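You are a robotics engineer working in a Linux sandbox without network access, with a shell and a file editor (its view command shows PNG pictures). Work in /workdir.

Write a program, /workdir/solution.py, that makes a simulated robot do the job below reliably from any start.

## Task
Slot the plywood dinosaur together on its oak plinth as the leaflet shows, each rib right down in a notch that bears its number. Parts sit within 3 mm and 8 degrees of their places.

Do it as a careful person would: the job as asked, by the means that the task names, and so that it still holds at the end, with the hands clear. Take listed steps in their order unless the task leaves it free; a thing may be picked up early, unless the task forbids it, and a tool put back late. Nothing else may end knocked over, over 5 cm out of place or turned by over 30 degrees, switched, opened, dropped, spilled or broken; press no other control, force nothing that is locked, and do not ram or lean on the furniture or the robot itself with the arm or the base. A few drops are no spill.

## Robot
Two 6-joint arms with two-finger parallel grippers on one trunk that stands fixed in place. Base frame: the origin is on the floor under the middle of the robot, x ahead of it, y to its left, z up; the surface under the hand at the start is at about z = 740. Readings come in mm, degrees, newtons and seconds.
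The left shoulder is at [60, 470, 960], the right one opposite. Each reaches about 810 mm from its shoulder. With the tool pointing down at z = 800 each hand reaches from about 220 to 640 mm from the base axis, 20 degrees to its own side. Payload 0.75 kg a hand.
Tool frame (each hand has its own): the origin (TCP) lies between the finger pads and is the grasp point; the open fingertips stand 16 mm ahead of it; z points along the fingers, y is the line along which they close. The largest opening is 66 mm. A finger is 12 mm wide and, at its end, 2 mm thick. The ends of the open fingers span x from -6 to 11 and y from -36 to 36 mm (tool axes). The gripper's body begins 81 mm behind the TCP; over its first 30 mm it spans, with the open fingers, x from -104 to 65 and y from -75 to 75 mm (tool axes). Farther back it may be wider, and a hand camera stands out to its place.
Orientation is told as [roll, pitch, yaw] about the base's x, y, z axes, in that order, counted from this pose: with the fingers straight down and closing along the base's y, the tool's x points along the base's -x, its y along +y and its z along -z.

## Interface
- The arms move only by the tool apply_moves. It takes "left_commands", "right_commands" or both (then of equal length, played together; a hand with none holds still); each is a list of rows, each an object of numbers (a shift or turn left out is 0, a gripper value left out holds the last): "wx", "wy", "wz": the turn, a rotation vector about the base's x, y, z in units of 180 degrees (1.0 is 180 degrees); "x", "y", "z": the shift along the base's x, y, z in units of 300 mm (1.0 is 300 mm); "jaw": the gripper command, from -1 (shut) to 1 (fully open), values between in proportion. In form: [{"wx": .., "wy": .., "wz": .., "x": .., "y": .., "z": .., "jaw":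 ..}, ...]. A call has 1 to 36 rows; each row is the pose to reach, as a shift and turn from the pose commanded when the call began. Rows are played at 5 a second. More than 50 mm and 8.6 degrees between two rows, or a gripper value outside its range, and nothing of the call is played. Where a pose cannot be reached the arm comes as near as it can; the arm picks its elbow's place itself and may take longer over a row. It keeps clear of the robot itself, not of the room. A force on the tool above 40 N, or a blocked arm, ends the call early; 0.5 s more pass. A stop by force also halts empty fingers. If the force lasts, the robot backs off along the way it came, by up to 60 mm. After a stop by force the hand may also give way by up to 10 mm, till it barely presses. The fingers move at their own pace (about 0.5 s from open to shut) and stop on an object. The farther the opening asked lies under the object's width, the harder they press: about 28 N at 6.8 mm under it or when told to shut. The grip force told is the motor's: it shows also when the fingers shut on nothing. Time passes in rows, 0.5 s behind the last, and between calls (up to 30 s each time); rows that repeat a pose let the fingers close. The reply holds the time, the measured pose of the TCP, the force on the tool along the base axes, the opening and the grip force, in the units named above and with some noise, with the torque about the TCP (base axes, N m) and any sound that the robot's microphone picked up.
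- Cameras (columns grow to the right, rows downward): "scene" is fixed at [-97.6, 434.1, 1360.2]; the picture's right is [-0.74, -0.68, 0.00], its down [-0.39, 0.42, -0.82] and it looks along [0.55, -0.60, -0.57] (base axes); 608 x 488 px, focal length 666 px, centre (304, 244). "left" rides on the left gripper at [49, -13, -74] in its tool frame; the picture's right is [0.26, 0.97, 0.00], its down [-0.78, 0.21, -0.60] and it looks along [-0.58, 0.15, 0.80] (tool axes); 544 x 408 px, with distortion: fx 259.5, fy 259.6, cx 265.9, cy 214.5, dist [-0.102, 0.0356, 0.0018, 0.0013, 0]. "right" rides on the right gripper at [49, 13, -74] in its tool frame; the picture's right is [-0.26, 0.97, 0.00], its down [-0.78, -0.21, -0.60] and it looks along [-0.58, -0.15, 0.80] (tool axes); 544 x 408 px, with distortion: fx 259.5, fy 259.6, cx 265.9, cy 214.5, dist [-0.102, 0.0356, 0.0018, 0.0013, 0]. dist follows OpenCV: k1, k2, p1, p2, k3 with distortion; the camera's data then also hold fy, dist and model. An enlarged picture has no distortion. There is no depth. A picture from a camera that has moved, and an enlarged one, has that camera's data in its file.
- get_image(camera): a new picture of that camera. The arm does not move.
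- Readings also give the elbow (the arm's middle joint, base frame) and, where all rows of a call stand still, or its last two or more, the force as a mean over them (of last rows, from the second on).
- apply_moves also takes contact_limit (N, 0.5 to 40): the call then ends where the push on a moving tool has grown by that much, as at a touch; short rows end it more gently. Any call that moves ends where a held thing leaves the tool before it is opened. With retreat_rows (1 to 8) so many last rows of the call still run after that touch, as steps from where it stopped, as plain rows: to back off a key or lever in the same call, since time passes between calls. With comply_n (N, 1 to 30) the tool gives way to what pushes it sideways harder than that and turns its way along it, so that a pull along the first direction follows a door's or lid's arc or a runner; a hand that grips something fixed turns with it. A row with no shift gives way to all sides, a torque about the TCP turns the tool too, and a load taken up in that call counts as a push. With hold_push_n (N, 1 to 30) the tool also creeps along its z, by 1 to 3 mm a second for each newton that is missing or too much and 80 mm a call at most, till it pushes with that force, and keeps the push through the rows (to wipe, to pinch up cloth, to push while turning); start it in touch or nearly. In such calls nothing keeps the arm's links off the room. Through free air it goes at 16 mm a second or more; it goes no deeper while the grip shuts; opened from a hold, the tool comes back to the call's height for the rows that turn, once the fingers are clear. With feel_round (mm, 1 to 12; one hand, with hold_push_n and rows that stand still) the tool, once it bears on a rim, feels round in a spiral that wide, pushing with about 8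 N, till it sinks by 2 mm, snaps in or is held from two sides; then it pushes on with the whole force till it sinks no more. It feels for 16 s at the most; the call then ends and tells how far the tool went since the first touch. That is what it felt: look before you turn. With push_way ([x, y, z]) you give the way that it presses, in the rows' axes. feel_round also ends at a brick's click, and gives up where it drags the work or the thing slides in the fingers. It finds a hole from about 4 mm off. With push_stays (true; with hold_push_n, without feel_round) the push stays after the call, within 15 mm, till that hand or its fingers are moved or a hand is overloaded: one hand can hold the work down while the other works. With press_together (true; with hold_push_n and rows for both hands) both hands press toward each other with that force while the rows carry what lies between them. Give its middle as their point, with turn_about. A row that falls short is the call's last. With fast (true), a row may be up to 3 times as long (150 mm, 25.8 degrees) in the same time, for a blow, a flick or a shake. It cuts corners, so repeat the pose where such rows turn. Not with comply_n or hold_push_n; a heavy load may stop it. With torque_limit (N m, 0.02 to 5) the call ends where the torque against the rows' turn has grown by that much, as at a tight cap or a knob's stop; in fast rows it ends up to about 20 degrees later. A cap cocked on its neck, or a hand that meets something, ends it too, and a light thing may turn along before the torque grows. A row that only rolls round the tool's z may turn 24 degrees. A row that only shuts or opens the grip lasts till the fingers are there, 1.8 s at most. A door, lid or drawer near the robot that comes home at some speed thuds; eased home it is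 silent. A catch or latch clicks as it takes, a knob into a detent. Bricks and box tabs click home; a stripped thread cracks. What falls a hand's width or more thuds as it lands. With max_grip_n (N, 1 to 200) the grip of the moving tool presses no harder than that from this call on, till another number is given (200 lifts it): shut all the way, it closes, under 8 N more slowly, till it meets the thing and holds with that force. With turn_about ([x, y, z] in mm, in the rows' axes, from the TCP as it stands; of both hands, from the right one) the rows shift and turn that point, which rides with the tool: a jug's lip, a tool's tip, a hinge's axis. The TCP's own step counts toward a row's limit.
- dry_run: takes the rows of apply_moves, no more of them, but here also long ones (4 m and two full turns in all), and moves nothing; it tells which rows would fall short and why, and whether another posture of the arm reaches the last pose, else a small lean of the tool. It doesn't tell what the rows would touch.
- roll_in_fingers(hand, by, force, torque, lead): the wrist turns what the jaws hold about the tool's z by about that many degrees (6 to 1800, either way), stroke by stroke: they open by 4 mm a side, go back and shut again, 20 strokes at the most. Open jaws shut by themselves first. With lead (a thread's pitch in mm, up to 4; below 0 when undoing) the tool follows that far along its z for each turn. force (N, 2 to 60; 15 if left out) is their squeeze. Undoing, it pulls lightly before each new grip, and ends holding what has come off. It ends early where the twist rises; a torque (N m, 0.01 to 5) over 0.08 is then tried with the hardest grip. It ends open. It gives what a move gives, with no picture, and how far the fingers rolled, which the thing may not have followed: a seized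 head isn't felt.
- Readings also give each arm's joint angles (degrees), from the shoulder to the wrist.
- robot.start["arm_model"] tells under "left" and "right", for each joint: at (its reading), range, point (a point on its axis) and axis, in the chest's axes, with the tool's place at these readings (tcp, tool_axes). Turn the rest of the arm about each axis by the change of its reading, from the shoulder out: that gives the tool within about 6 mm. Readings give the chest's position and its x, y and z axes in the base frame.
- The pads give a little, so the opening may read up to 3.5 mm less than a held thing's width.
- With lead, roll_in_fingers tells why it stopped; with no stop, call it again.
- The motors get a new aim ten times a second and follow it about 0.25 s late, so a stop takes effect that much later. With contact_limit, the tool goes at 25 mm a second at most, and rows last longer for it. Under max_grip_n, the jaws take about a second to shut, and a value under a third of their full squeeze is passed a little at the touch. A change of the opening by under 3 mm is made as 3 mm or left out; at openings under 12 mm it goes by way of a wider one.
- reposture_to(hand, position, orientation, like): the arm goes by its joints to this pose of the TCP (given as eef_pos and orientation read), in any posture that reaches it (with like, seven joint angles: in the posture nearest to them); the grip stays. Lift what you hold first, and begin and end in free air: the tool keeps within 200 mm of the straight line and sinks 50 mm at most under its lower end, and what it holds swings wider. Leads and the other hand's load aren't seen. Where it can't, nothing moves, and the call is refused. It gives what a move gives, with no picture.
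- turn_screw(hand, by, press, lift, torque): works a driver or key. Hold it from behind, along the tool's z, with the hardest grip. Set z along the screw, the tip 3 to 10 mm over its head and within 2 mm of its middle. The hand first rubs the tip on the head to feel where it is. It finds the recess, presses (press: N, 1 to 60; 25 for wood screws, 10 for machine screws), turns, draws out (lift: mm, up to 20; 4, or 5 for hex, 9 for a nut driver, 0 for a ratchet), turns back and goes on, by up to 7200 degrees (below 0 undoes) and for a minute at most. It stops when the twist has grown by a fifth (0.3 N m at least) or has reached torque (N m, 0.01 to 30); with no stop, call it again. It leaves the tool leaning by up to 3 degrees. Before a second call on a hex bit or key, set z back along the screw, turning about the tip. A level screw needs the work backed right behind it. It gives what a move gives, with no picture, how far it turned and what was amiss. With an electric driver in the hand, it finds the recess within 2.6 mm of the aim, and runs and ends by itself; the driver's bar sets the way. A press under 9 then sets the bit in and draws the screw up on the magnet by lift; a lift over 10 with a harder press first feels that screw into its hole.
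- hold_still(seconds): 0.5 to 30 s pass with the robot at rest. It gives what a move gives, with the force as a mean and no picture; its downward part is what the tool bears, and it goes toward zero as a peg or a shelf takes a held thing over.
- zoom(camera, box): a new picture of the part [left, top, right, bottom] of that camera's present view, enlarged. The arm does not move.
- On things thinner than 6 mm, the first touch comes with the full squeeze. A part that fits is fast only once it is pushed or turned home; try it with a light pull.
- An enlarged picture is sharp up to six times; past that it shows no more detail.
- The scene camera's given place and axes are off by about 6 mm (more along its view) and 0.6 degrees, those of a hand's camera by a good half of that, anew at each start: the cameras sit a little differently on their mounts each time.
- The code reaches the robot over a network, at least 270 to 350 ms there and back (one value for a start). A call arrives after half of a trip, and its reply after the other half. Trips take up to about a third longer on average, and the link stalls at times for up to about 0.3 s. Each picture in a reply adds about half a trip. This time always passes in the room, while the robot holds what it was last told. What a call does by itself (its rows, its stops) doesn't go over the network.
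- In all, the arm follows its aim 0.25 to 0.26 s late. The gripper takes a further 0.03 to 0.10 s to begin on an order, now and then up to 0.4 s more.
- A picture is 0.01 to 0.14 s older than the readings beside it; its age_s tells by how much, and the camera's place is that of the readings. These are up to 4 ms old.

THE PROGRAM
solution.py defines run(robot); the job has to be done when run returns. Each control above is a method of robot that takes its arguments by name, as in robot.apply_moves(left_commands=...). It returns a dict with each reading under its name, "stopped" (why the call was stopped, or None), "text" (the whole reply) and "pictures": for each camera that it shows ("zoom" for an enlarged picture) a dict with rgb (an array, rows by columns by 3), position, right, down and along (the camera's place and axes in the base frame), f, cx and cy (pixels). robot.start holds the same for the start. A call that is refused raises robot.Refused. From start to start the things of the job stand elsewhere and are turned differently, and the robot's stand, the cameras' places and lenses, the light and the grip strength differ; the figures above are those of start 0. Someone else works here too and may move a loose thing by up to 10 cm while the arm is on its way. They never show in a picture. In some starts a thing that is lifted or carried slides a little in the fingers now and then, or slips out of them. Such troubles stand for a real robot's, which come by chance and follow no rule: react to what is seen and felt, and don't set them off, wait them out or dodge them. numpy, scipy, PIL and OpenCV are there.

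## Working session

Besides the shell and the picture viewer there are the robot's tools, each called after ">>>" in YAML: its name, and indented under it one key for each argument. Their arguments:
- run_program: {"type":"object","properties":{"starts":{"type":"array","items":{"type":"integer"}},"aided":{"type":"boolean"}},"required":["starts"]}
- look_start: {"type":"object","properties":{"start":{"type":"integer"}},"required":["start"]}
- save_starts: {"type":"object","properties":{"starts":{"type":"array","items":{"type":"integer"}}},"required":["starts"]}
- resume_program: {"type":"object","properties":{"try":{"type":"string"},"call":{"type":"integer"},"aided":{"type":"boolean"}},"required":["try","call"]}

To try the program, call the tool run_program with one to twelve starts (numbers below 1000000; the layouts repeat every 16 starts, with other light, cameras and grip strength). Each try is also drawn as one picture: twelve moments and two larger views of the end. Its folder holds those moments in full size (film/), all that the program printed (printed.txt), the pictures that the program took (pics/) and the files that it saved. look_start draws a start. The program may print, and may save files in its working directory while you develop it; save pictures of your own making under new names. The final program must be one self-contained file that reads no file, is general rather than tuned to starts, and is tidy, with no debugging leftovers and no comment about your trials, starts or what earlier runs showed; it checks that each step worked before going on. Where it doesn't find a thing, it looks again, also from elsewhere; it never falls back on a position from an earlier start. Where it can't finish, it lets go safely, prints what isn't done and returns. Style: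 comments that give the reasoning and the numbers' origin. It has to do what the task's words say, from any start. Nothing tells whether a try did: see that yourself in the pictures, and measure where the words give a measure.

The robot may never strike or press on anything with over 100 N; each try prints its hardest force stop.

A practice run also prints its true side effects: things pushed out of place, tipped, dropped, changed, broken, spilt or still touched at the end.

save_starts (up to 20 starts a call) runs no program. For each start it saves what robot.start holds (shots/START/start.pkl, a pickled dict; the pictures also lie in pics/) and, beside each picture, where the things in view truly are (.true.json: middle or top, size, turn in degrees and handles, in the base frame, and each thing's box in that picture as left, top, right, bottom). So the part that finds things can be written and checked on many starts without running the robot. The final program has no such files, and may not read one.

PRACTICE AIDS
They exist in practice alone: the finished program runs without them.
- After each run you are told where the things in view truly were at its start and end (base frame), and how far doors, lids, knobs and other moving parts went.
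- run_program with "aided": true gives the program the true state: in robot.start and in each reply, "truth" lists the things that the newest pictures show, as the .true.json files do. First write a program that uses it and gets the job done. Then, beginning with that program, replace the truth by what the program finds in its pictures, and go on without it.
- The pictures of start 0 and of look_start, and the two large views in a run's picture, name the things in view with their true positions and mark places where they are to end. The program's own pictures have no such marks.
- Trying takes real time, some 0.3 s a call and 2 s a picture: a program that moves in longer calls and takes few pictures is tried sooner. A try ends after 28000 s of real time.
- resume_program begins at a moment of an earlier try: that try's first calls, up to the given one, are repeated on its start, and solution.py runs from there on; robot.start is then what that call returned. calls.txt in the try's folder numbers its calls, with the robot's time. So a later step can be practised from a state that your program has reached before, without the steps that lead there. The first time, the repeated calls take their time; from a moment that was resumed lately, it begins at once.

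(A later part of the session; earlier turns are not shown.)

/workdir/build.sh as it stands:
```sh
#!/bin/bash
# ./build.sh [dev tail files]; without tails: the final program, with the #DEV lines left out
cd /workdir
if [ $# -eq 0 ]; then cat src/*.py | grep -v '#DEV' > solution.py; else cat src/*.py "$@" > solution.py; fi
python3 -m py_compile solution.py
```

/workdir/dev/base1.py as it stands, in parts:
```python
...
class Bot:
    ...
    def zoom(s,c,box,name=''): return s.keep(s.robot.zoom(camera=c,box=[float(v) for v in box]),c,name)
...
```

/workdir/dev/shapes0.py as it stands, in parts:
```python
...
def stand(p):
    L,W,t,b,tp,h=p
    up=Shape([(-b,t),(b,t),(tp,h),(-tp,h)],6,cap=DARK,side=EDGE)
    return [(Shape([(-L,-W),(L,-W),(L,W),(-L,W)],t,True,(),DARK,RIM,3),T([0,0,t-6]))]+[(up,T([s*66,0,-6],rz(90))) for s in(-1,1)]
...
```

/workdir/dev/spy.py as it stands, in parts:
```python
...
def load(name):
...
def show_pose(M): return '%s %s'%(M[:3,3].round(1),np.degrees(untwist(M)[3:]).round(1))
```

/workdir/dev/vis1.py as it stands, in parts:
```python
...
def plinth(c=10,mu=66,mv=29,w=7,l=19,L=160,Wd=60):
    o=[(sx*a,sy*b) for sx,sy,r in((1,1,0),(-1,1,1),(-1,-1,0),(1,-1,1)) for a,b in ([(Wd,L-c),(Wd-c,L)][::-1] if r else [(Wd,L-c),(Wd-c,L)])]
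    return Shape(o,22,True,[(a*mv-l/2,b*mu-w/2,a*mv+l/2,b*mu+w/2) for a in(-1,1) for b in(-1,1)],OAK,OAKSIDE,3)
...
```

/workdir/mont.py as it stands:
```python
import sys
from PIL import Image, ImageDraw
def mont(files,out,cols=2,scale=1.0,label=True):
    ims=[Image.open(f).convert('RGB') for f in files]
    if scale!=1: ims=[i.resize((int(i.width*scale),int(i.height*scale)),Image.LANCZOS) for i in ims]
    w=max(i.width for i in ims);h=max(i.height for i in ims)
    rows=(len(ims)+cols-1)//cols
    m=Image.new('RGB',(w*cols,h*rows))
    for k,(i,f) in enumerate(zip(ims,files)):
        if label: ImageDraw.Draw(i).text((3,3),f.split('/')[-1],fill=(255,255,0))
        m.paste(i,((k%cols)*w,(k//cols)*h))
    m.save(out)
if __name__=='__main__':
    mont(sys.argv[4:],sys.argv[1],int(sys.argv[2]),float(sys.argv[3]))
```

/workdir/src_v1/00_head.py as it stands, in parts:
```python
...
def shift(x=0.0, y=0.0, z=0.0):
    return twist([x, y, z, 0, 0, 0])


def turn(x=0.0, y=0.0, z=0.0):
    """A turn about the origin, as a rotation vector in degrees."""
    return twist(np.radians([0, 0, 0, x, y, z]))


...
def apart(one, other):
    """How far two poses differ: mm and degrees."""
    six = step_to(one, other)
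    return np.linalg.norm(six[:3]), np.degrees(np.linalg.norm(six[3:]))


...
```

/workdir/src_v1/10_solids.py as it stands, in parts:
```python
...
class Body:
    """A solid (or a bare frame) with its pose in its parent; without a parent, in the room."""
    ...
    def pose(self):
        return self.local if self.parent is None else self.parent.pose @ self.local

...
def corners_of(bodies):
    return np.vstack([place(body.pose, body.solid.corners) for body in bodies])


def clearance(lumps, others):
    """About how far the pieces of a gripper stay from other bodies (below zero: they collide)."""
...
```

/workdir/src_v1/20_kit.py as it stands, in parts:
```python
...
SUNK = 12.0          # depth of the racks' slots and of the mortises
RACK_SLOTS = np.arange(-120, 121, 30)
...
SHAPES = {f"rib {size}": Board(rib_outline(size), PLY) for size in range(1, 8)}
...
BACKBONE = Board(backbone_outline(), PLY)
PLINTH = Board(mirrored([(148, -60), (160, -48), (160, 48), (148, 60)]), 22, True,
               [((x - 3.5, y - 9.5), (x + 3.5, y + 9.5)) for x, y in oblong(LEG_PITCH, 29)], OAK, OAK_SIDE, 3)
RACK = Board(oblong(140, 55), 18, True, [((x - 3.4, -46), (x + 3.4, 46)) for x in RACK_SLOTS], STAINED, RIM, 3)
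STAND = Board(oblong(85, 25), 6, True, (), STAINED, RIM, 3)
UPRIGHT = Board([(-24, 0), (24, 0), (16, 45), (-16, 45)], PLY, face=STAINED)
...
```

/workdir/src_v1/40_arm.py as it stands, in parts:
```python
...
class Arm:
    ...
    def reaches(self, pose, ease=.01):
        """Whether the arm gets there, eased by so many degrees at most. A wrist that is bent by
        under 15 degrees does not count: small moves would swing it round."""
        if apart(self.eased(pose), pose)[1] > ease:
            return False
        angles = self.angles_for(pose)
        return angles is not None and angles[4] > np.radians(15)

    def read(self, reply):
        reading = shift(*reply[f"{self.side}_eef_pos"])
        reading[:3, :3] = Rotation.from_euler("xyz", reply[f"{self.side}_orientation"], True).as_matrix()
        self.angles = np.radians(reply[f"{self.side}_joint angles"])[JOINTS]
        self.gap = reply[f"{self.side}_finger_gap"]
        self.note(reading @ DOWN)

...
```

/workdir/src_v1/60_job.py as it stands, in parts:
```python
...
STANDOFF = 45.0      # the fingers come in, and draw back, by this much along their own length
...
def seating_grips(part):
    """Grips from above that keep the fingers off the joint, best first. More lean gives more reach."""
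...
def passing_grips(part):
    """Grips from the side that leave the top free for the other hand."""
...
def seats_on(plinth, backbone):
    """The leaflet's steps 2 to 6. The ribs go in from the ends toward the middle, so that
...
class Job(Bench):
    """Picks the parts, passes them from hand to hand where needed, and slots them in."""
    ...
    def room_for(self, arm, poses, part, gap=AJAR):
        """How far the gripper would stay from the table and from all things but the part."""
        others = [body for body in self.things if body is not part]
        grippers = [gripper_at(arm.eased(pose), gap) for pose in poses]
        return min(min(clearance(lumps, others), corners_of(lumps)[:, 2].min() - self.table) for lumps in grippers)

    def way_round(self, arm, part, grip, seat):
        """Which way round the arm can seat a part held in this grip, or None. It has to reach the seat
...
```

View /tmp/m.png

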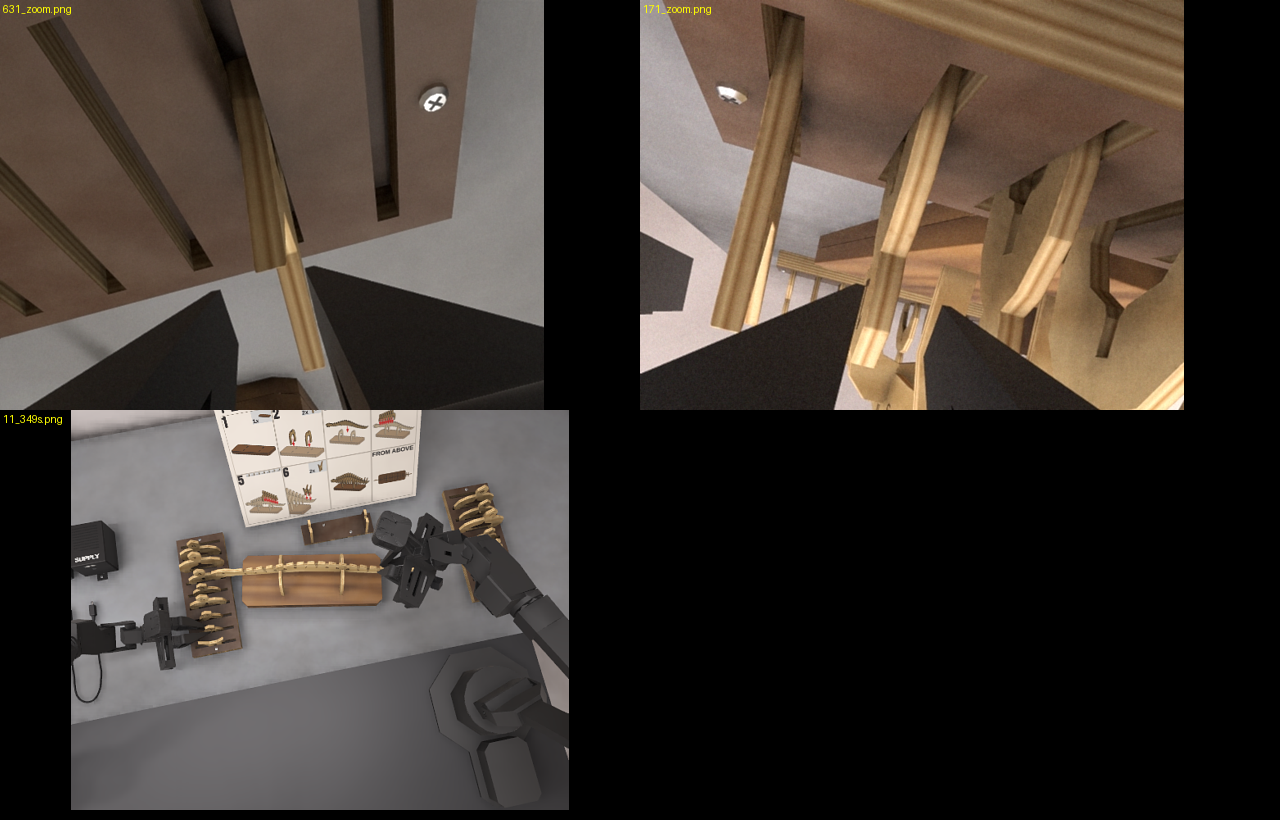

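```bash
cd /workdir && cat > dev/an7.py <<'E'
exec(open('/workdir/dev/off.py').read())
b=load('/workdir/runs/031_start4/fail.pkl')
L=b.left
print(show_pose(L.pose), L.gap, np.degrees(L.angles), b.table)
print(L.pose[:3,:3].round(2))
for i,g in enumerate(L.bodies):
    c=corners_of([g]); print(i,'zmin',c[:,2].min()-b.table, sorted([(round(clearance([g],[o]),1),o.name) for o in b.things])[:3])
for a,r in b.racks.items(): print(a.side,show_pose(r.pose))
print(show_pose(b.plinth.pose),show_pose(b.stand.pose))
E
python3 dev/an7.py; cat runs/031_start4/log.txt | sed -n 60,106p | cut -c1-250; ls shots | tr '\n' ' '
```

```text
[328.6  77.4 777.5] [ 90.4  90.7 -52.2] 5.7 [  39.84   39.36  118.48  116.48   48.55 -157.21] 739.6783748202213
[[ 0.    1.    0.01]
 [ 0.5   0.   -0.87]
 [-0.87  0.   -0.5 ]]
0 zmin 22.37957373605343 [(np.float64(1.1), 'rib 1'), (np.float64(4.3), 'left rack'), (np.float64(12.9), 'rib 2')]
1 zmin 22.35640347666208 [(np.float64(0.6), 'rib 1'), (np.float64(4.3), 'left rack'), (np.float64(5.7), 'spike')]
2 zmin 32.16481847521163 [(np.float64(12.0), 'left rack'), (np.float64(12.6), 'rib 1'), (np.float64(12.8), 'rib 2')]
3 zmin 32.08933959992146 [(np.float64(4.8), 'spike'), (np.float64(12.0), 'left rack'), (np.float64(12.6), 'rib 1')]
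4 zmin 38.247458463131466 [(np.float64(19.6), 'left rack'), (np.float64(23.8), 'rib 2'), (np.float64(28.9), 'rib 1')]
5 zmin 38.139905055212694 [(np.float64(9.6), 'spike'), (np.float64(19.5), 'left rack'), (np.float64(28.9), 'rib 1')]
6 zmin 59.3290032677869 [(np.float64(51.6), 'spike'), (np.float64(52.3), 'rib 5'), (np.float64(52.4), 'left rack')]
7 zmin 18.728155855001546 [(np.float64(51.6), 'spike'), (np.float64(52.3), 'rib 5'), (np.float64(52.5), 'left rack')]
8 zmin 107.60476783447052 [(np.float64(71.6), 'spike'), (np.float64(72.3), 'rib 5'), (np.float64(72.5), 'left rack')]
9 zmin 66.81900791327985 [(np.float64(78.6), 'spike'), (np.float64(79.3), 'rib 5'), (np.float64(79.4), 'left rack')]
left [419.1  60.4 757.7] [0.  0.  0.6]
right [ 425.8 -590.3  757.7] [0.  0.  0.6]
[ 404.7 -180.5  761. ] [  0.    0.  -99.7] [ 522.3 -264.1  745.7] [  0.    0.  -89.4]
  fit60@48 S | plinth d=[-0.8  2.2  0.1] [-0.4  0.1 -0.7] sup 0.63/420 0.1s
  fit61@48 S | plinth d=[-9.1  1.  -0. ] [-0.3  0.2 -0.7] sup 0.35/431 0.1s
  fit62@48 S | plinth d=[12.1  3.2 -0.5] [-0.  -0.2 -0.8] sup 0.38/384 0.1s
survey 48 calls 140.3 s; real 154.67820382118225 [array([0.1 , 1.26, 0.32, 0.08, 0.1 , 0.06]), array([0.1 , 1.07, 0.22, 0.04, 0.08, 0.05])] ['spike', 'rib 1', 'rib 2', 'rib 5', 'rib 3', 'rib 4', 'rib 7', 'rib 6', 'leg frame', 'rib 2', 'spike', 'rib 1
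saved 0 at 48
=== seat 0 leg frame
  fit63@50 S | leg frame d=[-0.5  0.3 -0.3] [0.  0.  0.1] sup 0.91/99 0.1s
 1.7 1.2 take miss [ 0.8 -0.4 -0.6] [ 0.2 -0.4  0.3]
  fit64@59 S | leg frame d=[-0.2 -0.2 -0.1] [-0.1 -0.3 -0.4] sup 0.85/114 0.1s
 1.3 take miss [-1.6 -0.  -0.5] [-0.2 -0.   0.1]
  fit65@66 | plinth d=[-0.1 -0.5 -0.2] [-0.  0.  0.] sup 0.83/186 0.1s
  fit66@68 S | leg frame d=[ 0.4 -0.7 -0.3] [-0.2  0.4  0.2] sup 0.89/167 0.1s
  fit67@68 | leg frame d=[ 0.1 -0.1  1. ] [-0.2 -0.  -0. ] |  d=[-0.8 -0.1 -0.2] [-0. -0.  0.] sup 0.94/234 0.92/76 0.2s
  fit68@71 | leg frame d=[-0.2  0.2  0. ] [ 0.1  0.  -0.1] sup 0.72/75 0.1s
  fit69@71 | plinth d=[ 0.1 -0.   0.1] [-0.  0.  0.] sup 0.77/202 0.1s
 1.4 1.3 0.2  [-0.2  0.  10.1]  [-0.3 -0.4  6. ]  [-0.3 -0.4  3.4]  [-0.1 -0.9  0.8]  [-0.3 -1.1  0.8] debt 2.5 [ 0.   0.1 -0. ]
  fit70@83 | plinth d=[-0.1 -0.3 -0.1] [-0.  -0.1 -0. ] | leg frame d=[-0.3 -0.2  0. ] [ 0.5 -0.  -0. ] sup 0.92/263 0.1s
  fit71@83 | leg frame d=[ 0.  -0.1  0.3] [-0.  0. -0.] sup 0.95/111 0.1s
saved 1 at 83 t 214.5 real 222.4116530418396
=== seat 1 leg frame
  fit72@85 S | leg frame d=[-0.3  0.1 -0.1] [ 0.1  0.  -0.1] sup 0.72/103 0.1s
 4.6 1.4 take miss [-0.2  0.5  0. ] [ 0.  -0.1 -0.1]
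  fit73@92 | plinth d=[0.  0.3 0.1] [-0.  0.  0.] | leg frame d=[-0.1  0.  -0. ] [ 0.  -0.   0.1] sup 0.72/392 0.1s
  fit74@94 S | leg frame d=[ 0.3  0.5 -0.4] [ 0.1 -0.2  0. ] sup 0.95/185 0.1s
  fit75@94 | leg frame d=[-0.8  0.   0.3] [ 0.1  0.1 -0.1] |  d=[-0.1 -0.5 -0.2] [ 0.  0. -0.] sup 0.96/255 0.13/71 0.2s
  fit76@97 | leg frame d=[ 0.2 -0.1  0.1] [ 0.  -0.  -0.1] sup 0.56/73 0.1s
  fit77@97 | plinth d=[-0.2 -0.2 -0.1] [0. 0. 0.] | leg frame d=[-0.  0. -0.] [-0. -0. -0.] sup 0.91/141 0.0s
 0.9 0.3  [-0.1 -0.1 11.9]  [0.  0.1 7.5]  [ 0.3 -0.4  3.1]  [ 0.1 -0.3  0.8]  [ 0.4 -0.2  0.7] debt 2.0 [-0.1 -0.1  0.1]
  fit78@108 | plinth d=[-0.2 -0.   0. ] [-0.  0. -0.] | leg frame d=[0. 0. 0.] [0. 0. 0.] | leg frame d=[0.3 0.  0. ] [ 0.1  0.  -0.1] sup 0.87/196 0.1s
  fit79@108 | leg frame d=[ 0.1 -0.   0.1] [ 0.  -0.  -0.1] sup 0.73/82 0.1s
saved 2 at 108 t 268.7 real 274.3791546821594
=== seat 2 backbone
  fit80@110 S | backbone d=[-0.2  0.1 -0.1] [ 0.3 -0.   0. ] sup 0.84/178 0.2s
 2.8 0.9 take miss [-0.3  1.3  0.1] [0.1 0.  0.2]
  fit81@117 | plinth d=[ 1.1  0.1 -0.1] [0. 0. 0.] | leg frame d=[0.1 0.  0. ] [-0.3  0.  -0.1] | leg frame d=[-0.  0. -0.] [-0.  0. -0.] sup 0.91/198 0.1s
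  fit82@119 S | backbone d=[-0.8 -0.2 -0.3] [-0.   0.3 -0. ] sup 0.90/436 0.3s
  fit83@119 | backbone d=[0.2 0.3 0.1] [ 0.2 -0.   0.1] |  d=[-0.2  0.   0.4] [-0. -0. -0.] sup 0.92/510 0.68/179 0.3s
  fit84@121 | backbone d=[0.3 0.1 0.1] [ 0.  -0.3 -0. ] sup 0.75/139 0.1s
  fit85@121 | plinth d=[-0.3  0.   0. ] [0. 0. 0.] | leg frame d=[ 0. -0.  0.] [ 0.  0. -0.] | leg frame d=[ 0.  0. -0.] [-0. -0.  0.] sup 0.85/162 0.1s
 1.2 1.6 1.7 1.4 0.7  [ 0.6 -0.  22.1]  [ 0.6 -0.1 18.2]  [ 0.1  0.4 14.1]  [0.2 0.4 9.7]  [1.  0.2 4.8]  [0.6 0.4 0.9]  [0.7 0.4 0.4] debt 0.5 [-0.1  0.  -0.1]
  fit86@137 | plinth d=[-0.3  0.1 -0.4] [ 0.  0. -0.] | leg frame d=[0.1 0.  0. ] [-0.  0. -0.] | leg frame d=[-0.2 -0.   0. ] [ 0.1 -0.   0. ] | backbone d=[-0.1  0.   0. ] [ 0.1 -0.  -0.1] sup 0.81/400 0.2s
  fit87@137 | backbone d=[0.  0.1 0. ] [ 0. -0. -0.] sup 0.85/214 0.1s
saved 3 at 137 t 325.2 real 334.55723428726196
=== seat 3 rib 1
  fit88@140 S | rib 1 d=[-0.8  0.6 -0.1] [0.1 0.  0.2] sup 0.72/43 0.1s
 1.7 1.1 take miss [0.3 1.3 0.6] [ 0.3 -0.   0.2]
   !! stopped: stopped in row 1 (left hand): the force on the tool passed its limit at 40 N (the readings are from after the stop); the commanded pose is now the measured one
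0 1 10 11 12 13 14 15 2 3 4 5 6 7 8 9 
```

View /workdir/runs/031_start4/film.png

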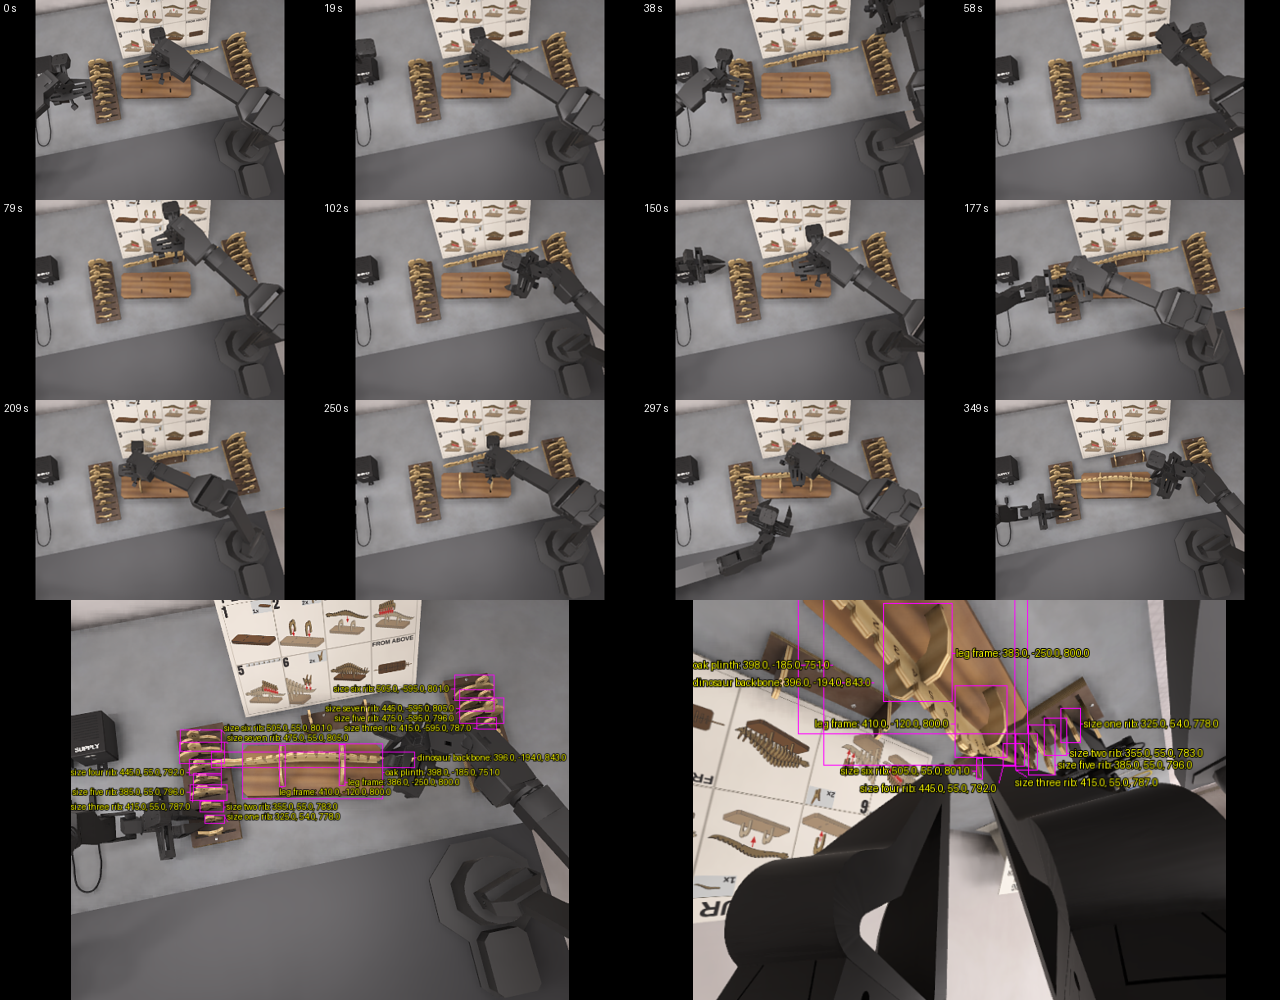

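```bash
cd /workdir && cat > dev/t12.py <<'E'
def run(robot):
    s=robot.start
    def p(r): print({k:r[k] for k in ('t','left_eef_pos','left_orientation','left_force','left_ft_torque','left_finger_gap','left_gripper_force')},r.get('stopped'))
    p(s)
    p(robot.hold_still(seconds=.5))
    robot.zoom(camera='left',box=[0,0,544,408])
    r=robot.apply_moves(left_commands=[dict(jaw=-1)]*3); p(r)
    p(robot.hold_still(seconds=.5))
    robot.zoom(camera='left',box=[0,0,544,408])
    robot.zoom(camera='scene',box=[0,200,300,440])
E
./build.sh dev/t12.py; python3 - <<'E'
import json,glob
for s in range(16):
    f=glob.glob(f'/workdir/shots/{s}/pics/*scene.true.json')[0]
    d=json.load(open(f)); 
    if s==0: print(type(d), (d if isinstance(d,list) else d.get('things',d))[:2] if isinstance(d,list) else list(d.keys()))
E
```

```text
<class 'dict'> ['time_s', 'things']
```

>>> resume_program:
  try: "031_start4"
  call: 143
  aided: true

```text
start 4: the program ran to its end; ended at 353 s after 6 calls; force stops 0; side effects: wd rib0 is still touched; picture: runs/032_start4/film.png
truly, at the start (base frame, mm): oak plinth middle [398.0, -185.0, 751.0], turned 80.0 degrees; leg frame middle [535.0, 55.0, 796.0], turned 0.0 degrees; leg frame middle [535.0, -595.0, 796.0], turned 0.0 degrees; dinosaur backbone middle [515.0, -279.0, 785.0], turned -90.0 degrees; size one rib middle [325.0, 55.0, 778.0], turned 0.0 degrees; size two rib middle [295.0, -595.0, 783.0], turned 0.0 degrees; size three rib middle [415.0, 55.0, 787.0], turned 0.0 degrees; size four rib middle [385.0, -595.0, 792.0], turned 0.0 degrees; size five rib middle [385.0, 55.0, 796.0], turned 0.0 degrees; size six rib middle [505.0, -595.0, 801.0], turned 0.0 degrees; size seven rib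 middle [475.0, 55.0, 805.0], turned 0.0 degrees; size seven rib middle [445.0, -595.0, 805.0], turned 0.0 degrees; size six rib middle [505.0, 55.0, 801.0], turned 0.0 degrees; size five rib middle [475.0, -595.0, 796.0], turned 0.0 degrees; size four rib middle [445.0, 55.0, 792.0], turned 0.0 degrees; size three rib middle [415.0, -595.0, 787.0], turned 0.0 degrees
truly, at the end (base frame, mm): oak plinth middle [398.0, -185.0, 751.0], turned 80.0 degrees; leg frame middle [410.0, -120.0, 800.0], turned 80.0 degrees; leg frame middle [386.0, -250.0, 800.0], turned -100.0 degrees; dinosaur backbone middle [396.0, -194.0, 843.0], turned -100.0 degrees; size one rib middle [325.0, 53.0, 778.0], turned 0.0 degrees; size three rib middle [415.0, 55.0, 787.0], turned 0.0 degrees; size five rib middle [385.0, 55.0, 796.0], turned 0.0 degrees; size six rib middle [505.0, -595.0, 801.0], turned 0.0 degrees; size seven rib middle [475.0, 55.0, 805.0], turned 0.0 degrees; size seven rib middle [445.0, -595.0, 805.0], turned 0.0 degrees; size six rib middle [505.0, 55.0, 801.0], turned 0.0 degrees; size five rib middle [475.0, -595.0, 796.0], turned 0.0 degrees; size four rib middle [445.0, 55.0, 792.0], turned 0.0 degrees; size three rib middle [415.0, -595.0, 787.0], turned 0.0 degrees; size two rib middle [355.0, 55.0, 783.0], turned 0.0 degrees; tail spike piece middle [295.0, 55.0, 777.0], turned 0.0 degrees
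{'t': 347.5, 'left_eef_pos': [329.2, 73.4, 778.8], 'left_orientation': [-0.7, -60.8, -89.3], 'left_force': [-3.0, 2.8, 3.3], 'left_ft_torque': [-0.13, 0.05, -0.09], 'left_finger_gap': 12.7, 'left_gripper_force': 0.1} None
{'t': 348.9, 'left_eef_pos': [329.5, 73.1, 778.8], 'left_orientation': [-0.6, -60.8, -89.4], 'left_force': [-2.7, 2.8, 2.6], 'left_ft_torque': [-0.09, 0.02, -0.08], 'left_finger_gap': 12.7, 'left_gripper_force': 0.0} None
{'t': 351.0, 'left_eef_pos': [328.3, 71.2, 778.8], 'left_orientation': [-0.9, -60.9, -89.0], 'left_force': [-2.8, 2.3, 2.5], 'left_ft_torque': [-0.09, 0.02, -0.05], 'left_finger_gap': 5.6, 'left_gripper_force': 20.7} None
{'t': 352.3, 'left_eef_pos': [328.3, 71.1, 778.7], 'left_orientation': [-0.9, -60.9, -89.0], 'left_force': [-2.8, 1.7, 2.6], 'left_ft_torque': [-0.1, 0.06, -0.07], 'left_finger_gap': 5.6, 'left_gripper_force': 20.7} None
```

```bash
cd /workdir && python3 - <<'E'
import json,glob
for s in range(16):
    T={}
    for f in glob.glob(f'/workdir/shots/{s}/pics/*.true.json'):
        for t in json.load(open(f))['things']:
            T[(t['name'],tuple(t.get('middle',t.get('top'))))]=t
    if s==0: print([t for t in T.values()][:2]); print(sorted({k[0] for k in T}))
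    print(s,[(k[0][:9],[round(x) for x in k[1][:2]],t.get('turn',t.get('turn_deg'))) for k,t in T.items() if 'rib' not in k[0] and 'spike' not in k[0]])
E
```

```text
Traceback (most recent call last):
  File "<stdin>", line 6, in <module>
TypeError: 'NoneType' object is not iterable
```

```bash
cd /workdir && python3 mont.py /tmp/m.png 4 0.55 $(for s in 0 1 2 3 4 5 6 7 8 9 10 11 12 13 14 15; do ls shots/$s/pics/*scene.png; done)
```

```text
(no output)
```

View /tmp/m.png

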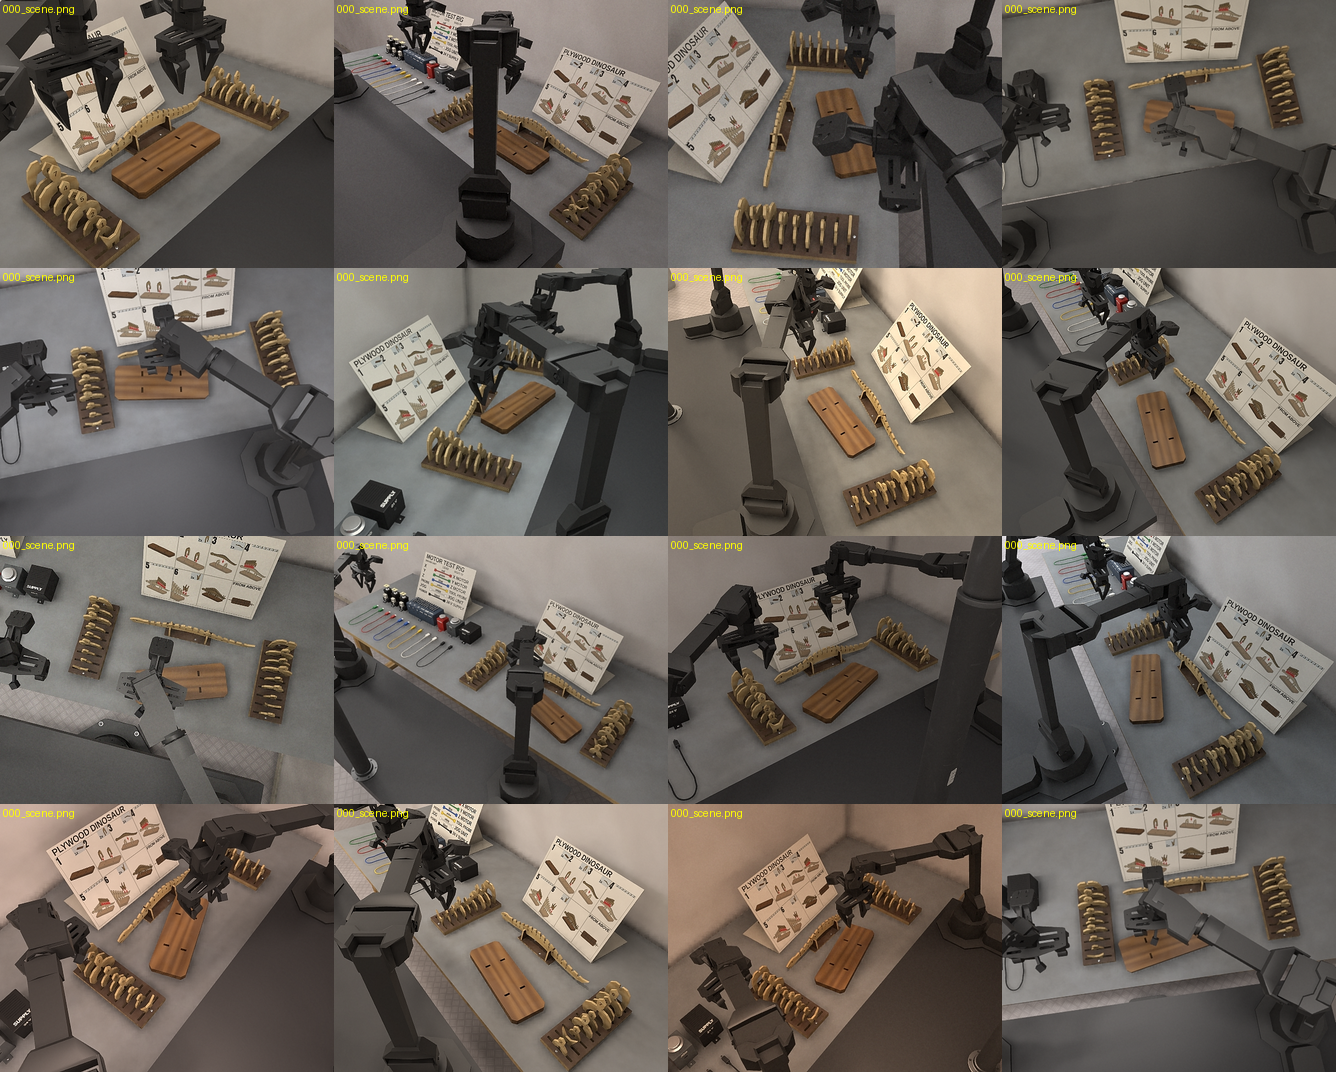

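```bash
cd /workdir && python3 - <<'E'
import json,glob
for s in range(16):
    T={}
    for f in glob.glob(f'/workdir/shots/{s}/pics/*.true.json'):
        for t in json.load(open(f))['things']:
            T[json.dumps({k:v for k,v in t.items() if 'box' not in k})]=t
    if s==0: print([t for t in T.values()][:2])
    print(s,[(t['name'][:9],[round(x) for x in t['middle_mm'][:2]] if 'middle_mm' in t else None,t.get('turn_deg')) for k,t in T.items() if 'rib' not in t['name'] and 'spike' not in t['name']])
E
```

```text
[{'name': 'oak plinth', 'centre': [410.0, -139.0, 751.0], 'size': [320.0, 120.0, 22.0], 'yaw': 90.0, 'tilt': 0, 'foot_top_z': [740.0, 762.0], 'box': [-23, 28, 158, 154]}, {'name': 'leg frame', 'centre': [535.0, 155.0, 796.0], 'size': [6.0, 80.0, 100.0], 'yaw': 0.0, 'tilt': 0, 'foot_top_z': [746.0, 846.0], 'box': [201, 203, 250, 242]}]
0 [('oak plint', None, None), ('leg frame', None, None), ('leg frame', None, None), ('dinosaur ', None, None)]
1 [('oak plint', None, None), ('leg frame', None, None), ('leg frame', None, None), ('dinosaur ', None, None)]
2 [('oak plint', None, None), ('leg frame', None, None), ('leg frame', None, None), ('dinosaur ', None, None)]
3 [('oak plint', None, None), ('leg frame', None, None), ('leg frame', None, None), ('dinosaur ', None, None)]
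4 [('oak plint', None, None), ('leg frame', None, None), ('leg frame', None, None), ('dinosaur ', None, None)]
5 [('oak plint', None, None), ('leg frame', None, None), ('leg frame', None, None), ('dinosaur ', None, None)]
6 [('oak plint', None, None), ('leg frame', None, None), ('leg frame', None, None), ('dinosaur ', None, None)]
7 [('oak plint', None, None), ('leg frame', None, None), ('leg frame', None, None), ('dinosaur ', None, None)]
8 [('oak plint', None, None), ('leg frame', None, None), ('leg frame', None, None), ('dinosaur ', None, None)]
9 [('oak plint', None, None), ('leg frame', None, None), ('leg frame', None, None), ('dinosaur ', None, None)]
10 [('oak plint', None, None), ('leg frame', None, None), ('leg frame', None, None), ('dinosaur ', None, None)]
11 [('oak plint', None, None), ('leg frame', None, None), ('leg frame', None, None), ('dinosaur ', None, None)]
12 [('oak plint', None, None), ('leg frame', None, None), ('leg frame', None, None), ('dinosaur ', None, None)]
13 [('oak plint', None, None), ('leg frame', None, None), ('leg frame', None, None), ('dinosaur ', None, None)]
14 [('oak plint', None, None), ('leg frame', None, None), ('leg frame', None, None), ('dinosaur ', None, None)]
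15 [('oak plint', None, None), ('leg frame', None, None), ('leg frame', None, None), ('dinosaur ', None, None)]
```

```bash
cd /workdir && python3 - <<'E'
import json,glob,pickle
out={}
for s in range(16):
    T={}
    for f in glob.glob(f'/workdir/shots/{s}/pics/*.true.json'):
        for t in json.load(open(f))['things']:
            T[(t['name'],tuple(t['centre']))]=t
    pl=[t for t in T.values() if 'plinth' in t['name']][0]
    legs=sorted([t for t in T.values() if 'leg' in t['name']],key=lambda t:-t['centre'][1])
    bb=[t for t in T.values() if 'backbone' in t['name']][0]
    st=pickle.load(open(f'shots/{s}/start.pkl','rb'))
    out[s]=dict(plinth=(pl['centre'],pl['yaw']),leg=legs[0]['centre'],bb=bb['centre'])
    print(s,out[s],[l['yaw'] for l in legs],st['chest position'],st['arm_model']['left']['point'][1],st['arm_model']['right']['point'][1])
pickle.dump(out,open('dev/layouts.pkl','wb'))
print(st['arm_model']['left']['range'])
E
```

```text
0 {'plinth': ([410.0, -139.0, 751.0], 90.0), 'leg': [535.0, 155.0, 796.0], 'bb': [515.0, -179.0, 785.0]} [0.0, 0.0] [0.1, -0.0, 960.0] [60.0, 470.0, 0.0] [60.0, -470.0, 0.0]
1 {'plinth': ([404.0, -183.0, 751.0], -88.0), 'leg': [535.0, 105.0, 796.0], 'bb': [515.0, -229.0, 785.0]} [0.0, 0.0] [-0.0, 0.0, 960.1] [60.0, 470.0, 0.0] [60.0, -470.0, 0.0]
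2 {'plinth': ([381.0, -328.0, 751.0], 108.0), 'leg': [585.0, 5.0, 796.0], 'bb': [565.0, -329.0, 785.0]} [0.0, 0.0] [-0.1, 0.0, 960.0] [60.0, 470.0, 0.0] [60.0, -470.0, 0.0]
3 {'plinth': ([353.0, -146.0, 751.0], 71.0), 'leg': [535.0, 155.0, 796.0], 'bb': [515.0, -179.0, 785.0]} [0.0, 0.0] [-0.1, -0.1, 959.8] [60.0, 470.0, 0.0] [60.0, -470.0, 0.0]
4 {'plinth': ([398.0, -185.0, 751.0], 80.0), 'leg': [535.0, 55.0, 796.0], 'bb': [515.0, -279.0, 785.0]} [0.0, 0.0] [0.0, 0.1, 960.0] [60.0, 470.0, 0.0] [60.0, -470.0, 0.0]
5 {'plinth': ([378.0, -140.0, 751.0], -109.0), 'leg': [535.0, 205.0, 796.0], 'bb': [515.0, -129.0, 785.0]} [0.0, 0.0] [0.0, -0.1, 959.8] [60.0, 470.0, 0.0] [60.0, -470.0, 0.0]
6 {'plinth': ([371.0, -173.0, 751.0], 101.0), 'leg': [535.0, 155.0, 796.0], 'bb': [515.0, -179.0, 785.0]} [0.0, 0.0] [-0.1, 0.0, 960.1] [60.0, 470.0, 0.0] [60.0, -470.0, 0.0]
7 {'plinth': ([359.0, -318.0, 751.0], -108.0), 'leg': [585.0, 5.0, 796.0], 'bb': [565.0, -329.0, 785.0]} [0.0, 0.0] [0.0, 0.1, 960.0] [60.0, 470.0, 0.0] [60.0, -470.0, 0.0]
8 {'plinth': ([429.0, -284.0, 751.0], -71.0), 'leg': [635.0, 55.0, 796.0], 'bb': [615.0, -279.0, 785.0]} [0.0, 0.0] [-0.1, 0.1, 960.0] [60.0, 470.0, 0.0] [60.0, -470.0, 0.0]
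9 {'plinth': ([464.0, -330.0, 751.0], 76.0), 'leg': [635.0, 55.0, 796.0], 'bb': [615.0, -279.0, 785.0]} [0.0, 0.0] [-0.2, -0.0, 959.9] [60.0, 470.0, 0.0] [60.0, -470.0, 0.0]
10 {'plinth': ([395.0, -280.0, 751.0], -71.0), 'leg': [585.0, 5.0, 796.0], 'bb': [565.0, -329.0, 785.0]} [0.0, 0.0] [-0.0, -0.0, 959.8] [60.0, 470.0, 0.0] [60.0, -470.0, 0.0]
11 {'plinth': ([383.0, -271.0, 751.0], 66.0), 'leg': [585.0, 5.0, 796.0], 'bb': [565.0, -329.0, 785.0]} [0.0, 0.0] [-0.0, -0.1, 959.9] [60.0, 470.0, 0.0] [60.0, -470.0, 0.0]
12 {'plinth': ([380.0, -114.0, 751.0], -70.0), 'leg': [535.0, 155.0, 796.0], 'bb': [515.0, -179.0, 785.0]} [0.0, 0.0] [0.0, -0.1, 959.9] [60.0, 470.0, 0.0] [60.0, -470.0, 0.0]
13 {'plinth': ([428.0, -310.0, 751.0], -99.0), 'leg': [635.0, 55.0, 796.0], 'bb': [615.0, -279.0, 785.0]} [0.0, 0.0] [0.1, 0.0, 959.9] [60.0, 470.0, 0.0] [60.0, -470.0, 0.0]
14 {'plinth': ([380.0, -139.0, 751.0], -77.0), 'leg': [535.0, 155.0, 796.0], 'bb': [515.0, -179.0, 785.0]} [0.0, 0.0] [0.1, 0.0, 960.2] [60.0, 470.0, 0.0] [60.0, -470.0, 0.0]
15 {'plinth': ([366.0, -133.0, 751.0], -78.0), 'leg': [585.0, 105.0, 796.0], 'bb': [565.0, -229.0, 785.0]} [0.0, 0.0] [0.1, 0.1, 960.1] [60.0, 470.0, 0.0] [60.0, -470.0, 0.0]
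[[-175.0, 175.0], [-104.0, 70.0], [0.0, 0.0], [2.0, 178.0], [-175.0, 175.0], [-105.0, 126.0], [-175.0, 175.0]]
```

```bash
cd /workdir && cat > dev/plan0.py <<'E'
exec(open('/workdir/dev/off.py').read())
import pickle, sys, time
LAY=pickle.load(open('/workdir/dev/layouts.pkl','rb'))
class R: pass
def world(s,dp=(0,0,0)):
    r=R(); r.start=pickle.load(open(f'/workdir/shots/{s}/start.pkl','rb'))
    b=Job(r); l=LAY[s]; x,y,_=l['leg']
    b.racks={b.left:Body(RACK,shift(x-120,y,758),name='left rack'),b.right:Body(RACK,shift(x-120,y-650,758),name='right rack')}
    b.stand=Body(STAND,shift(x-20,y-325,746)@turn(z=-90),name='stand')
    b.backbone=Body(BACKBONE,np.eye(4),b.stand,'backbone')
    ups=[Body(UPRIGHT,shift(x)@turn(z=90),b.stand,'up') for x in (-66,66)]
    nm=lambda c:{'s':'spike','l':'leg frame'}.get(c,'rib '+c)
    b.parts=[Body(SHAPES[nm(c)],shift(x,0,-SUNK)@turn(z=90),rack,nm(c)) for rack,o in zip(b.racks.values(),('s1253476l','2s143756l')) for c,x in zip(o,RACK_SLOTS)]
    (px,py,_),yaw=l['plinth']; yaw=yaw-180 if yaw>0 else yaw
    b.plinth=Body(PLINTH,shift(px+dp[0],py+dp[1],762)@turn(z=yaw+dp[2]),name='plinth')
    b.things=[*b.racks.values(),b.stand,b.backbone,*ups,*b.parts,b.plinth]
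    b.seats=seats_on(b.plinth,b.backbone)
    return b
E
cat > dev/plan1.py <<'E'
exec(open('/workdir/dev/plan0.py').read())
def can_pick(b,arm,part,grip):
    pose=part.pose@grip
    if not arm.reaches(pose,ease=5): return 'r'
    if not arm.reaches(pose@shift(z=-STANDOFF),ease=8): return 's'
    if b.room_for(arm,[shift(z=h)@pose for h in (0,12,25,40)],part)<.5: return 'c'
    return '+'
for s in map(int,sys.argv[1:]):
    b=world(s); print('layout',s)
    for k,seat in enumerate(b.seats):
        if seat.name=='backbone': part=b.backbone
        else: part=min([p for p in b.parts if p.name==seat.name and p.parent in b.racks.values()],key=lambda p:apart(p.pose,seat.pose)[0])
        if part.parent is b.racks[b.left] or k==2:
            row='%2d %-9s'%(k,seat.name)
            for arm in (b.left,b.right):
                row+=' | %s pick %s pass %s seat %s'%(arm.side[0],''.join(can_pick(b,arm,part,g) for g in seating_grips(part)),''.join(can_pick(b,arm,part,g) for g in passing_grips(part)),''.join('+' if b.way_round(arm,part,g,seat) is not None else '.' for g in seating_grips(part)))
            print(row)
        part.parent,part.local,seat.part=seat.parent,seat.local,part
E
python3 dev/plan1.py 0 2 4 9 5
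```

```text
layout 0
 0 leg frame | l pick +r++r+r+ pass r+r+ seat ......++ | r pick rrrrrrrr pass rrrr seat ++++++++
 2 backbone  | l pick rrrrrr pass rr seat ...... | r pick ++++r+ pass rc seat ++++++
 3 rib 1     | l pick ++++++++ pass r+rr seat ++++++++ | r pick rr+rrr+r pass +rcr seat ++++..++
 4 rib 2     | l pick cc++cc++ pass r+r+ seat ++++..++ | r pick rr+rrr+r pass crcr seat ++++++++
 5 rib 3     | l pick ++++++r+ pass r+r+ seat ..++..++ | r pick rrrrrrcr pass crcr seat ++++++++
 6 rib 4     | l pick cc++ccr+ pass r+r+ seat ......++ | r pick rrrrrrrr pass rrrr seat ++++++++
 7 rib 5     | l pick ++++++c+ pass r+r+ seat ........ | r pick rr+rrrcr pass crcr seat ++++++++
 8 rib 6     | l pick ++r+++r+ pass r+r+ seat ........ | r pick rrrrrrrr pass rrrr seat ++++++++
 9 rib 7     | l pick ++s+++r+ pass r+r+ seat ........ | r pick rrrrrrrr pass rrrr seat ++++++++
18 spike     | l pick ++++++ pass s+rr seat ...... | r pick +r+r+r pass +r+r seat ..++..
layout 2
 0 leg frame | l pick rrrrrrrr pass rrr+ seat ........ | r pick rrrrrrrr pass rrrr seat ++++..++
 2 backbone  | l pick rrrrrr pass rr seat ...... | r pick ++++++ pass rc seat ++++++
 3 rib 1     | l pick r+r+++r+ pass r+rc seat ........ | r pick +r+r+++r pass +rcr seat ++++++++
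 4 rib 2     | l pick rcr+ccr+ pass r+r+ seat ........ | r pick cr+rcc+r pass +r+r seat ++++++++
 5 rib 3     | l pick r+r+r+r+ pass r+r+ seat ........ | r pick +r+rrr+r pass +r+r seat ++++++++
 6 rib 4     | l pick rcr+rrr+ pass r+r+ seat ........ | r pick cr+rrr+r pass +r+r seat ++++++++
 7 rib 5     | l pick r+r+r+r+ pass r+r+ seat ........ | r pick +r+r+r+r pass +r+r seat ++++++++
 8 rib 6     | l pick rrr+rrr+ pass r+r+ seat ........ | r pick rr+rrr+r pass +r+r seat ++++++++
16 rib 7     | l pick rrr+rrr+ pass r+r+ seat ........ | r pick rr+rrr+r pass +r+r seat ++++++..
18 spike     | l pick r+r+r+ pass r+r+ seat ...... | r pick +rcr+r pass crcr seat ..++..
layout 4
 0 leg frame | l pick rrr+r+r+ pass r+r+ seat ........ | r pick rrrrrr+r pass +r+r seat ++++++++
 2 backbone  | l pick rrrrrr pass rr seat ...... | r pick ++++++ pass rc seat ++++++
 3 rib 1     | l pick ++s+++r+ pass r+rc seat ..++..++ | r pick +r+r+++r pass +rcr seat ++++++++
 4 rib 2     | l pick ccr+ccr+ pass r+r+ seat ..++..++ | r pick cr+rcrcr pass crcr seat ++++++++
 5 rib 3     | l pick ++r+++r+ pass r+r+ seat ......++ | r pick +rcrrrcr pass crcr seat ++++++++
 6 rib 4     | l pick rcr+ccr+ pass r+r+ seat ......++ | r pick +rcrrrcr pass crcr seat ++++++++
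 7 rib 5     | l pick ++r+++r+ pass r+r+ seat ........ | r pick +r+r+rcr pass crcr seat ++++++++
 8 rib 6     | l pick r+r+r+r+ pass r+r+ seat ........ | r pick rr+rrr+r pass crcr seat ++++++++
 9 rib 7     | l pick r+r+s+r+ pass r+r+ seat ........ | r pick rr+rrr+r pass crcr seat ++++++++
18 spike     | l pick r+r+++ pass r+r+ seat ...... | r pick +r+r+r pass +r+r seat ..++..
layout 9
 0 leg frame | l pick rrrrrrrr pass rrrr seat ........ | r pick rrrrrrrr pass rrrr seat ++++++++
 2 backbone  | l pick rrrrrr pass rr seat ...... | r pick ++r+r+ pass rc seat ++++++
 3 rib 1     | l pick s+r+++r+ pass r+rc seat ........ | r pick +r+rrr+r pass +rcr seat ++++++++
 4 rib 2     | l pick rcr+ccr+ pass r+r+ seat ........ | r pick +r+rrr+r pass +rcr seat ++++++++
 5 rib 3     | l pick r+r+rcr+ pass r+r+ seat ........ | r pick rr+rrr+r pass +rrr seat ++++++++
 6 rib 4     | l pick r+r+rrr+ pass r+r+ seat ........ | r pick rrrrrrrr pass rrrr seat ++++++++
 7 rib 5     | l pick r+r+s+r+ pass r+r+ seat ........ | r pick rr+rrr+r pass +rcr seat ++++++++
15 rib 6     | l pick rrrrrrr+ pass rrrr seat ........ | r pick rrrrrrrr pass rrrr seat ++++++++
16 rib 7     | l pick rrr+rrr+ pass r+r+ seat ........ | r pick rrrrrrrr pass rrrr seat ++++++++
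18 spike     | l pick r+r+++ pass r+r+ seat ...... | r pick +r+r+r pass +r+r seat ..++..
layout 5
 0 leg frame | l pick +r++++r+ pass r+r+ seat ....++++ | r pick rrrrrrrr pass rrrr seat ++++++++
 2 backbone  | l pick rrrrrr pass cr seat ...... | r pick ++r+r+ pass rc seat ++++.+
 3 rib 1     | l pick ++++++++ pass ++rr seat ++++..++ | r pick rrrrrr+r pass +rcr seat ++++..++
 4 rib 2     | l pick cc++cc++ pass s+r+ seat ++++..++ | r pick rrrrrrrr pass +rrr seat ++++++++
 5 rib 3     | l pick ++++++++ pass r+r+ seat ++++..++ | r pick rrrrrrrr pass rrrr seat ++++++++
 6 rib 4     | l pick cc++cc++ pass r+r+ seat ..++..++ | r pick rrrrrrrr pass rrrr seat ++++++++
 7 rib 5     | l pick ++++++++ pass s+r+ seat ..++..++ | r pick rrrrrrrr pass crrr seat ++++++++
 8 rib 6     | l pick ++++++r+ pass r+r+ seat ......++ | r pick rrrrrrrr pass rrrr seat ++++++++
16 rib 7     | l pick ++++++s+ pass r+r+ seat ........ | r pick rrrrrrrr pass rrrr seat ++++++++
18 spike     | l pick ++++++ pass ++sr seat ...... | r pick +r+rrr pass +r+r seat ..++..
```

```bash
cd /workdir && cat runs/031_start1/pics/631_zoom.json | head -c 700; echo; grep -c zoom runs/031_start1/calls.txt; ls runs/031_start1/pics/*.png | wc -l; ls runs/031_start1/pics/*.png | sed 's/.*\///' | tr '\n' ' ' | cut -c1-900; grep zoom runs/031_start1/calls.txt | awk '{print $1}' | tr '\n' ' ' | cut -c1-400
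```

```text
{"position": [318.6, -664.4, 867.8], "right": [-0.9564, 0.1855, 0.2258], "down": [0.2664, 0.2358, 0.9346], "along": [0.1201, 0.9539, -0.275], "f": 613.3, "cx": 276.6, "cy": 411.6, "age_s": 0.03}
114
117
000_left.png 000_right.png 000_scene.png 007_zoom.png 010_zoom.png 018_zoom.png 020_zoom.png 023_zoom.png 026_zoom.png 028_zoom.png 031_zoom.png 034_zoom.png 038_zoom.png 041_zoom.png 043_zoom.png 046_zoom.png 049_zoom.png 052_zoom.png 054_zoom.png 057_zoom.png 059_zoom.png 063_zoom.png 066_zoom.png 068_zoom.png 079_zoom.png 088_zoom.png 090_zoom.png 093_zoom.png 111_zoom.png 113_zoom.png 122_zoom.png 124_zoom.png 127_zoom.png 138_zoom.png 141_zoom.png 148_zoom.png 150_zoom.png 152_zoom.png 165_zoom.png 169_zoom.png 178_zoom.png 186_zoom.png 188_zoom.png 191_zoom.png 204_zoom.png 206_zoom.png 216_zoom.png 225_zoom.png 227_zoom.png 230_zoom.png 244_zoom.png 246_zoom.png 257_zoom.png 265_zoom.png 267_zoom.png 270_zoom.png 284_zoom.png 286_zoom.png 296_zoom.png 304_zoom.png 307_zoom.png 310_zoom.png 323_zoom.png 326_zoom.png 335_zoom.png 344_zoom.png 346_zoom.png 349_zoom.png 364_zoom.png 3
6 8 14 16 18 20 22 24 26 29 31 33 35 37 39 41 43 45 48 50 52 61 68 70 73 88 90 97 99 102 112 114 120 122 124 136 139 147 154 156 159 171 173 182 190 192 195 208 210 220 227 229 232 245 247 256 264 266 269 282 284 293 301 303 306 320 322 332 339 341 344 357 359 368 376 378 381 395 397 403 405 407 420 422 428 430 432 445 447 453 455 458 470 472 478 480 483 495 497 503 505 508 521 523 530 532 535 548
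```

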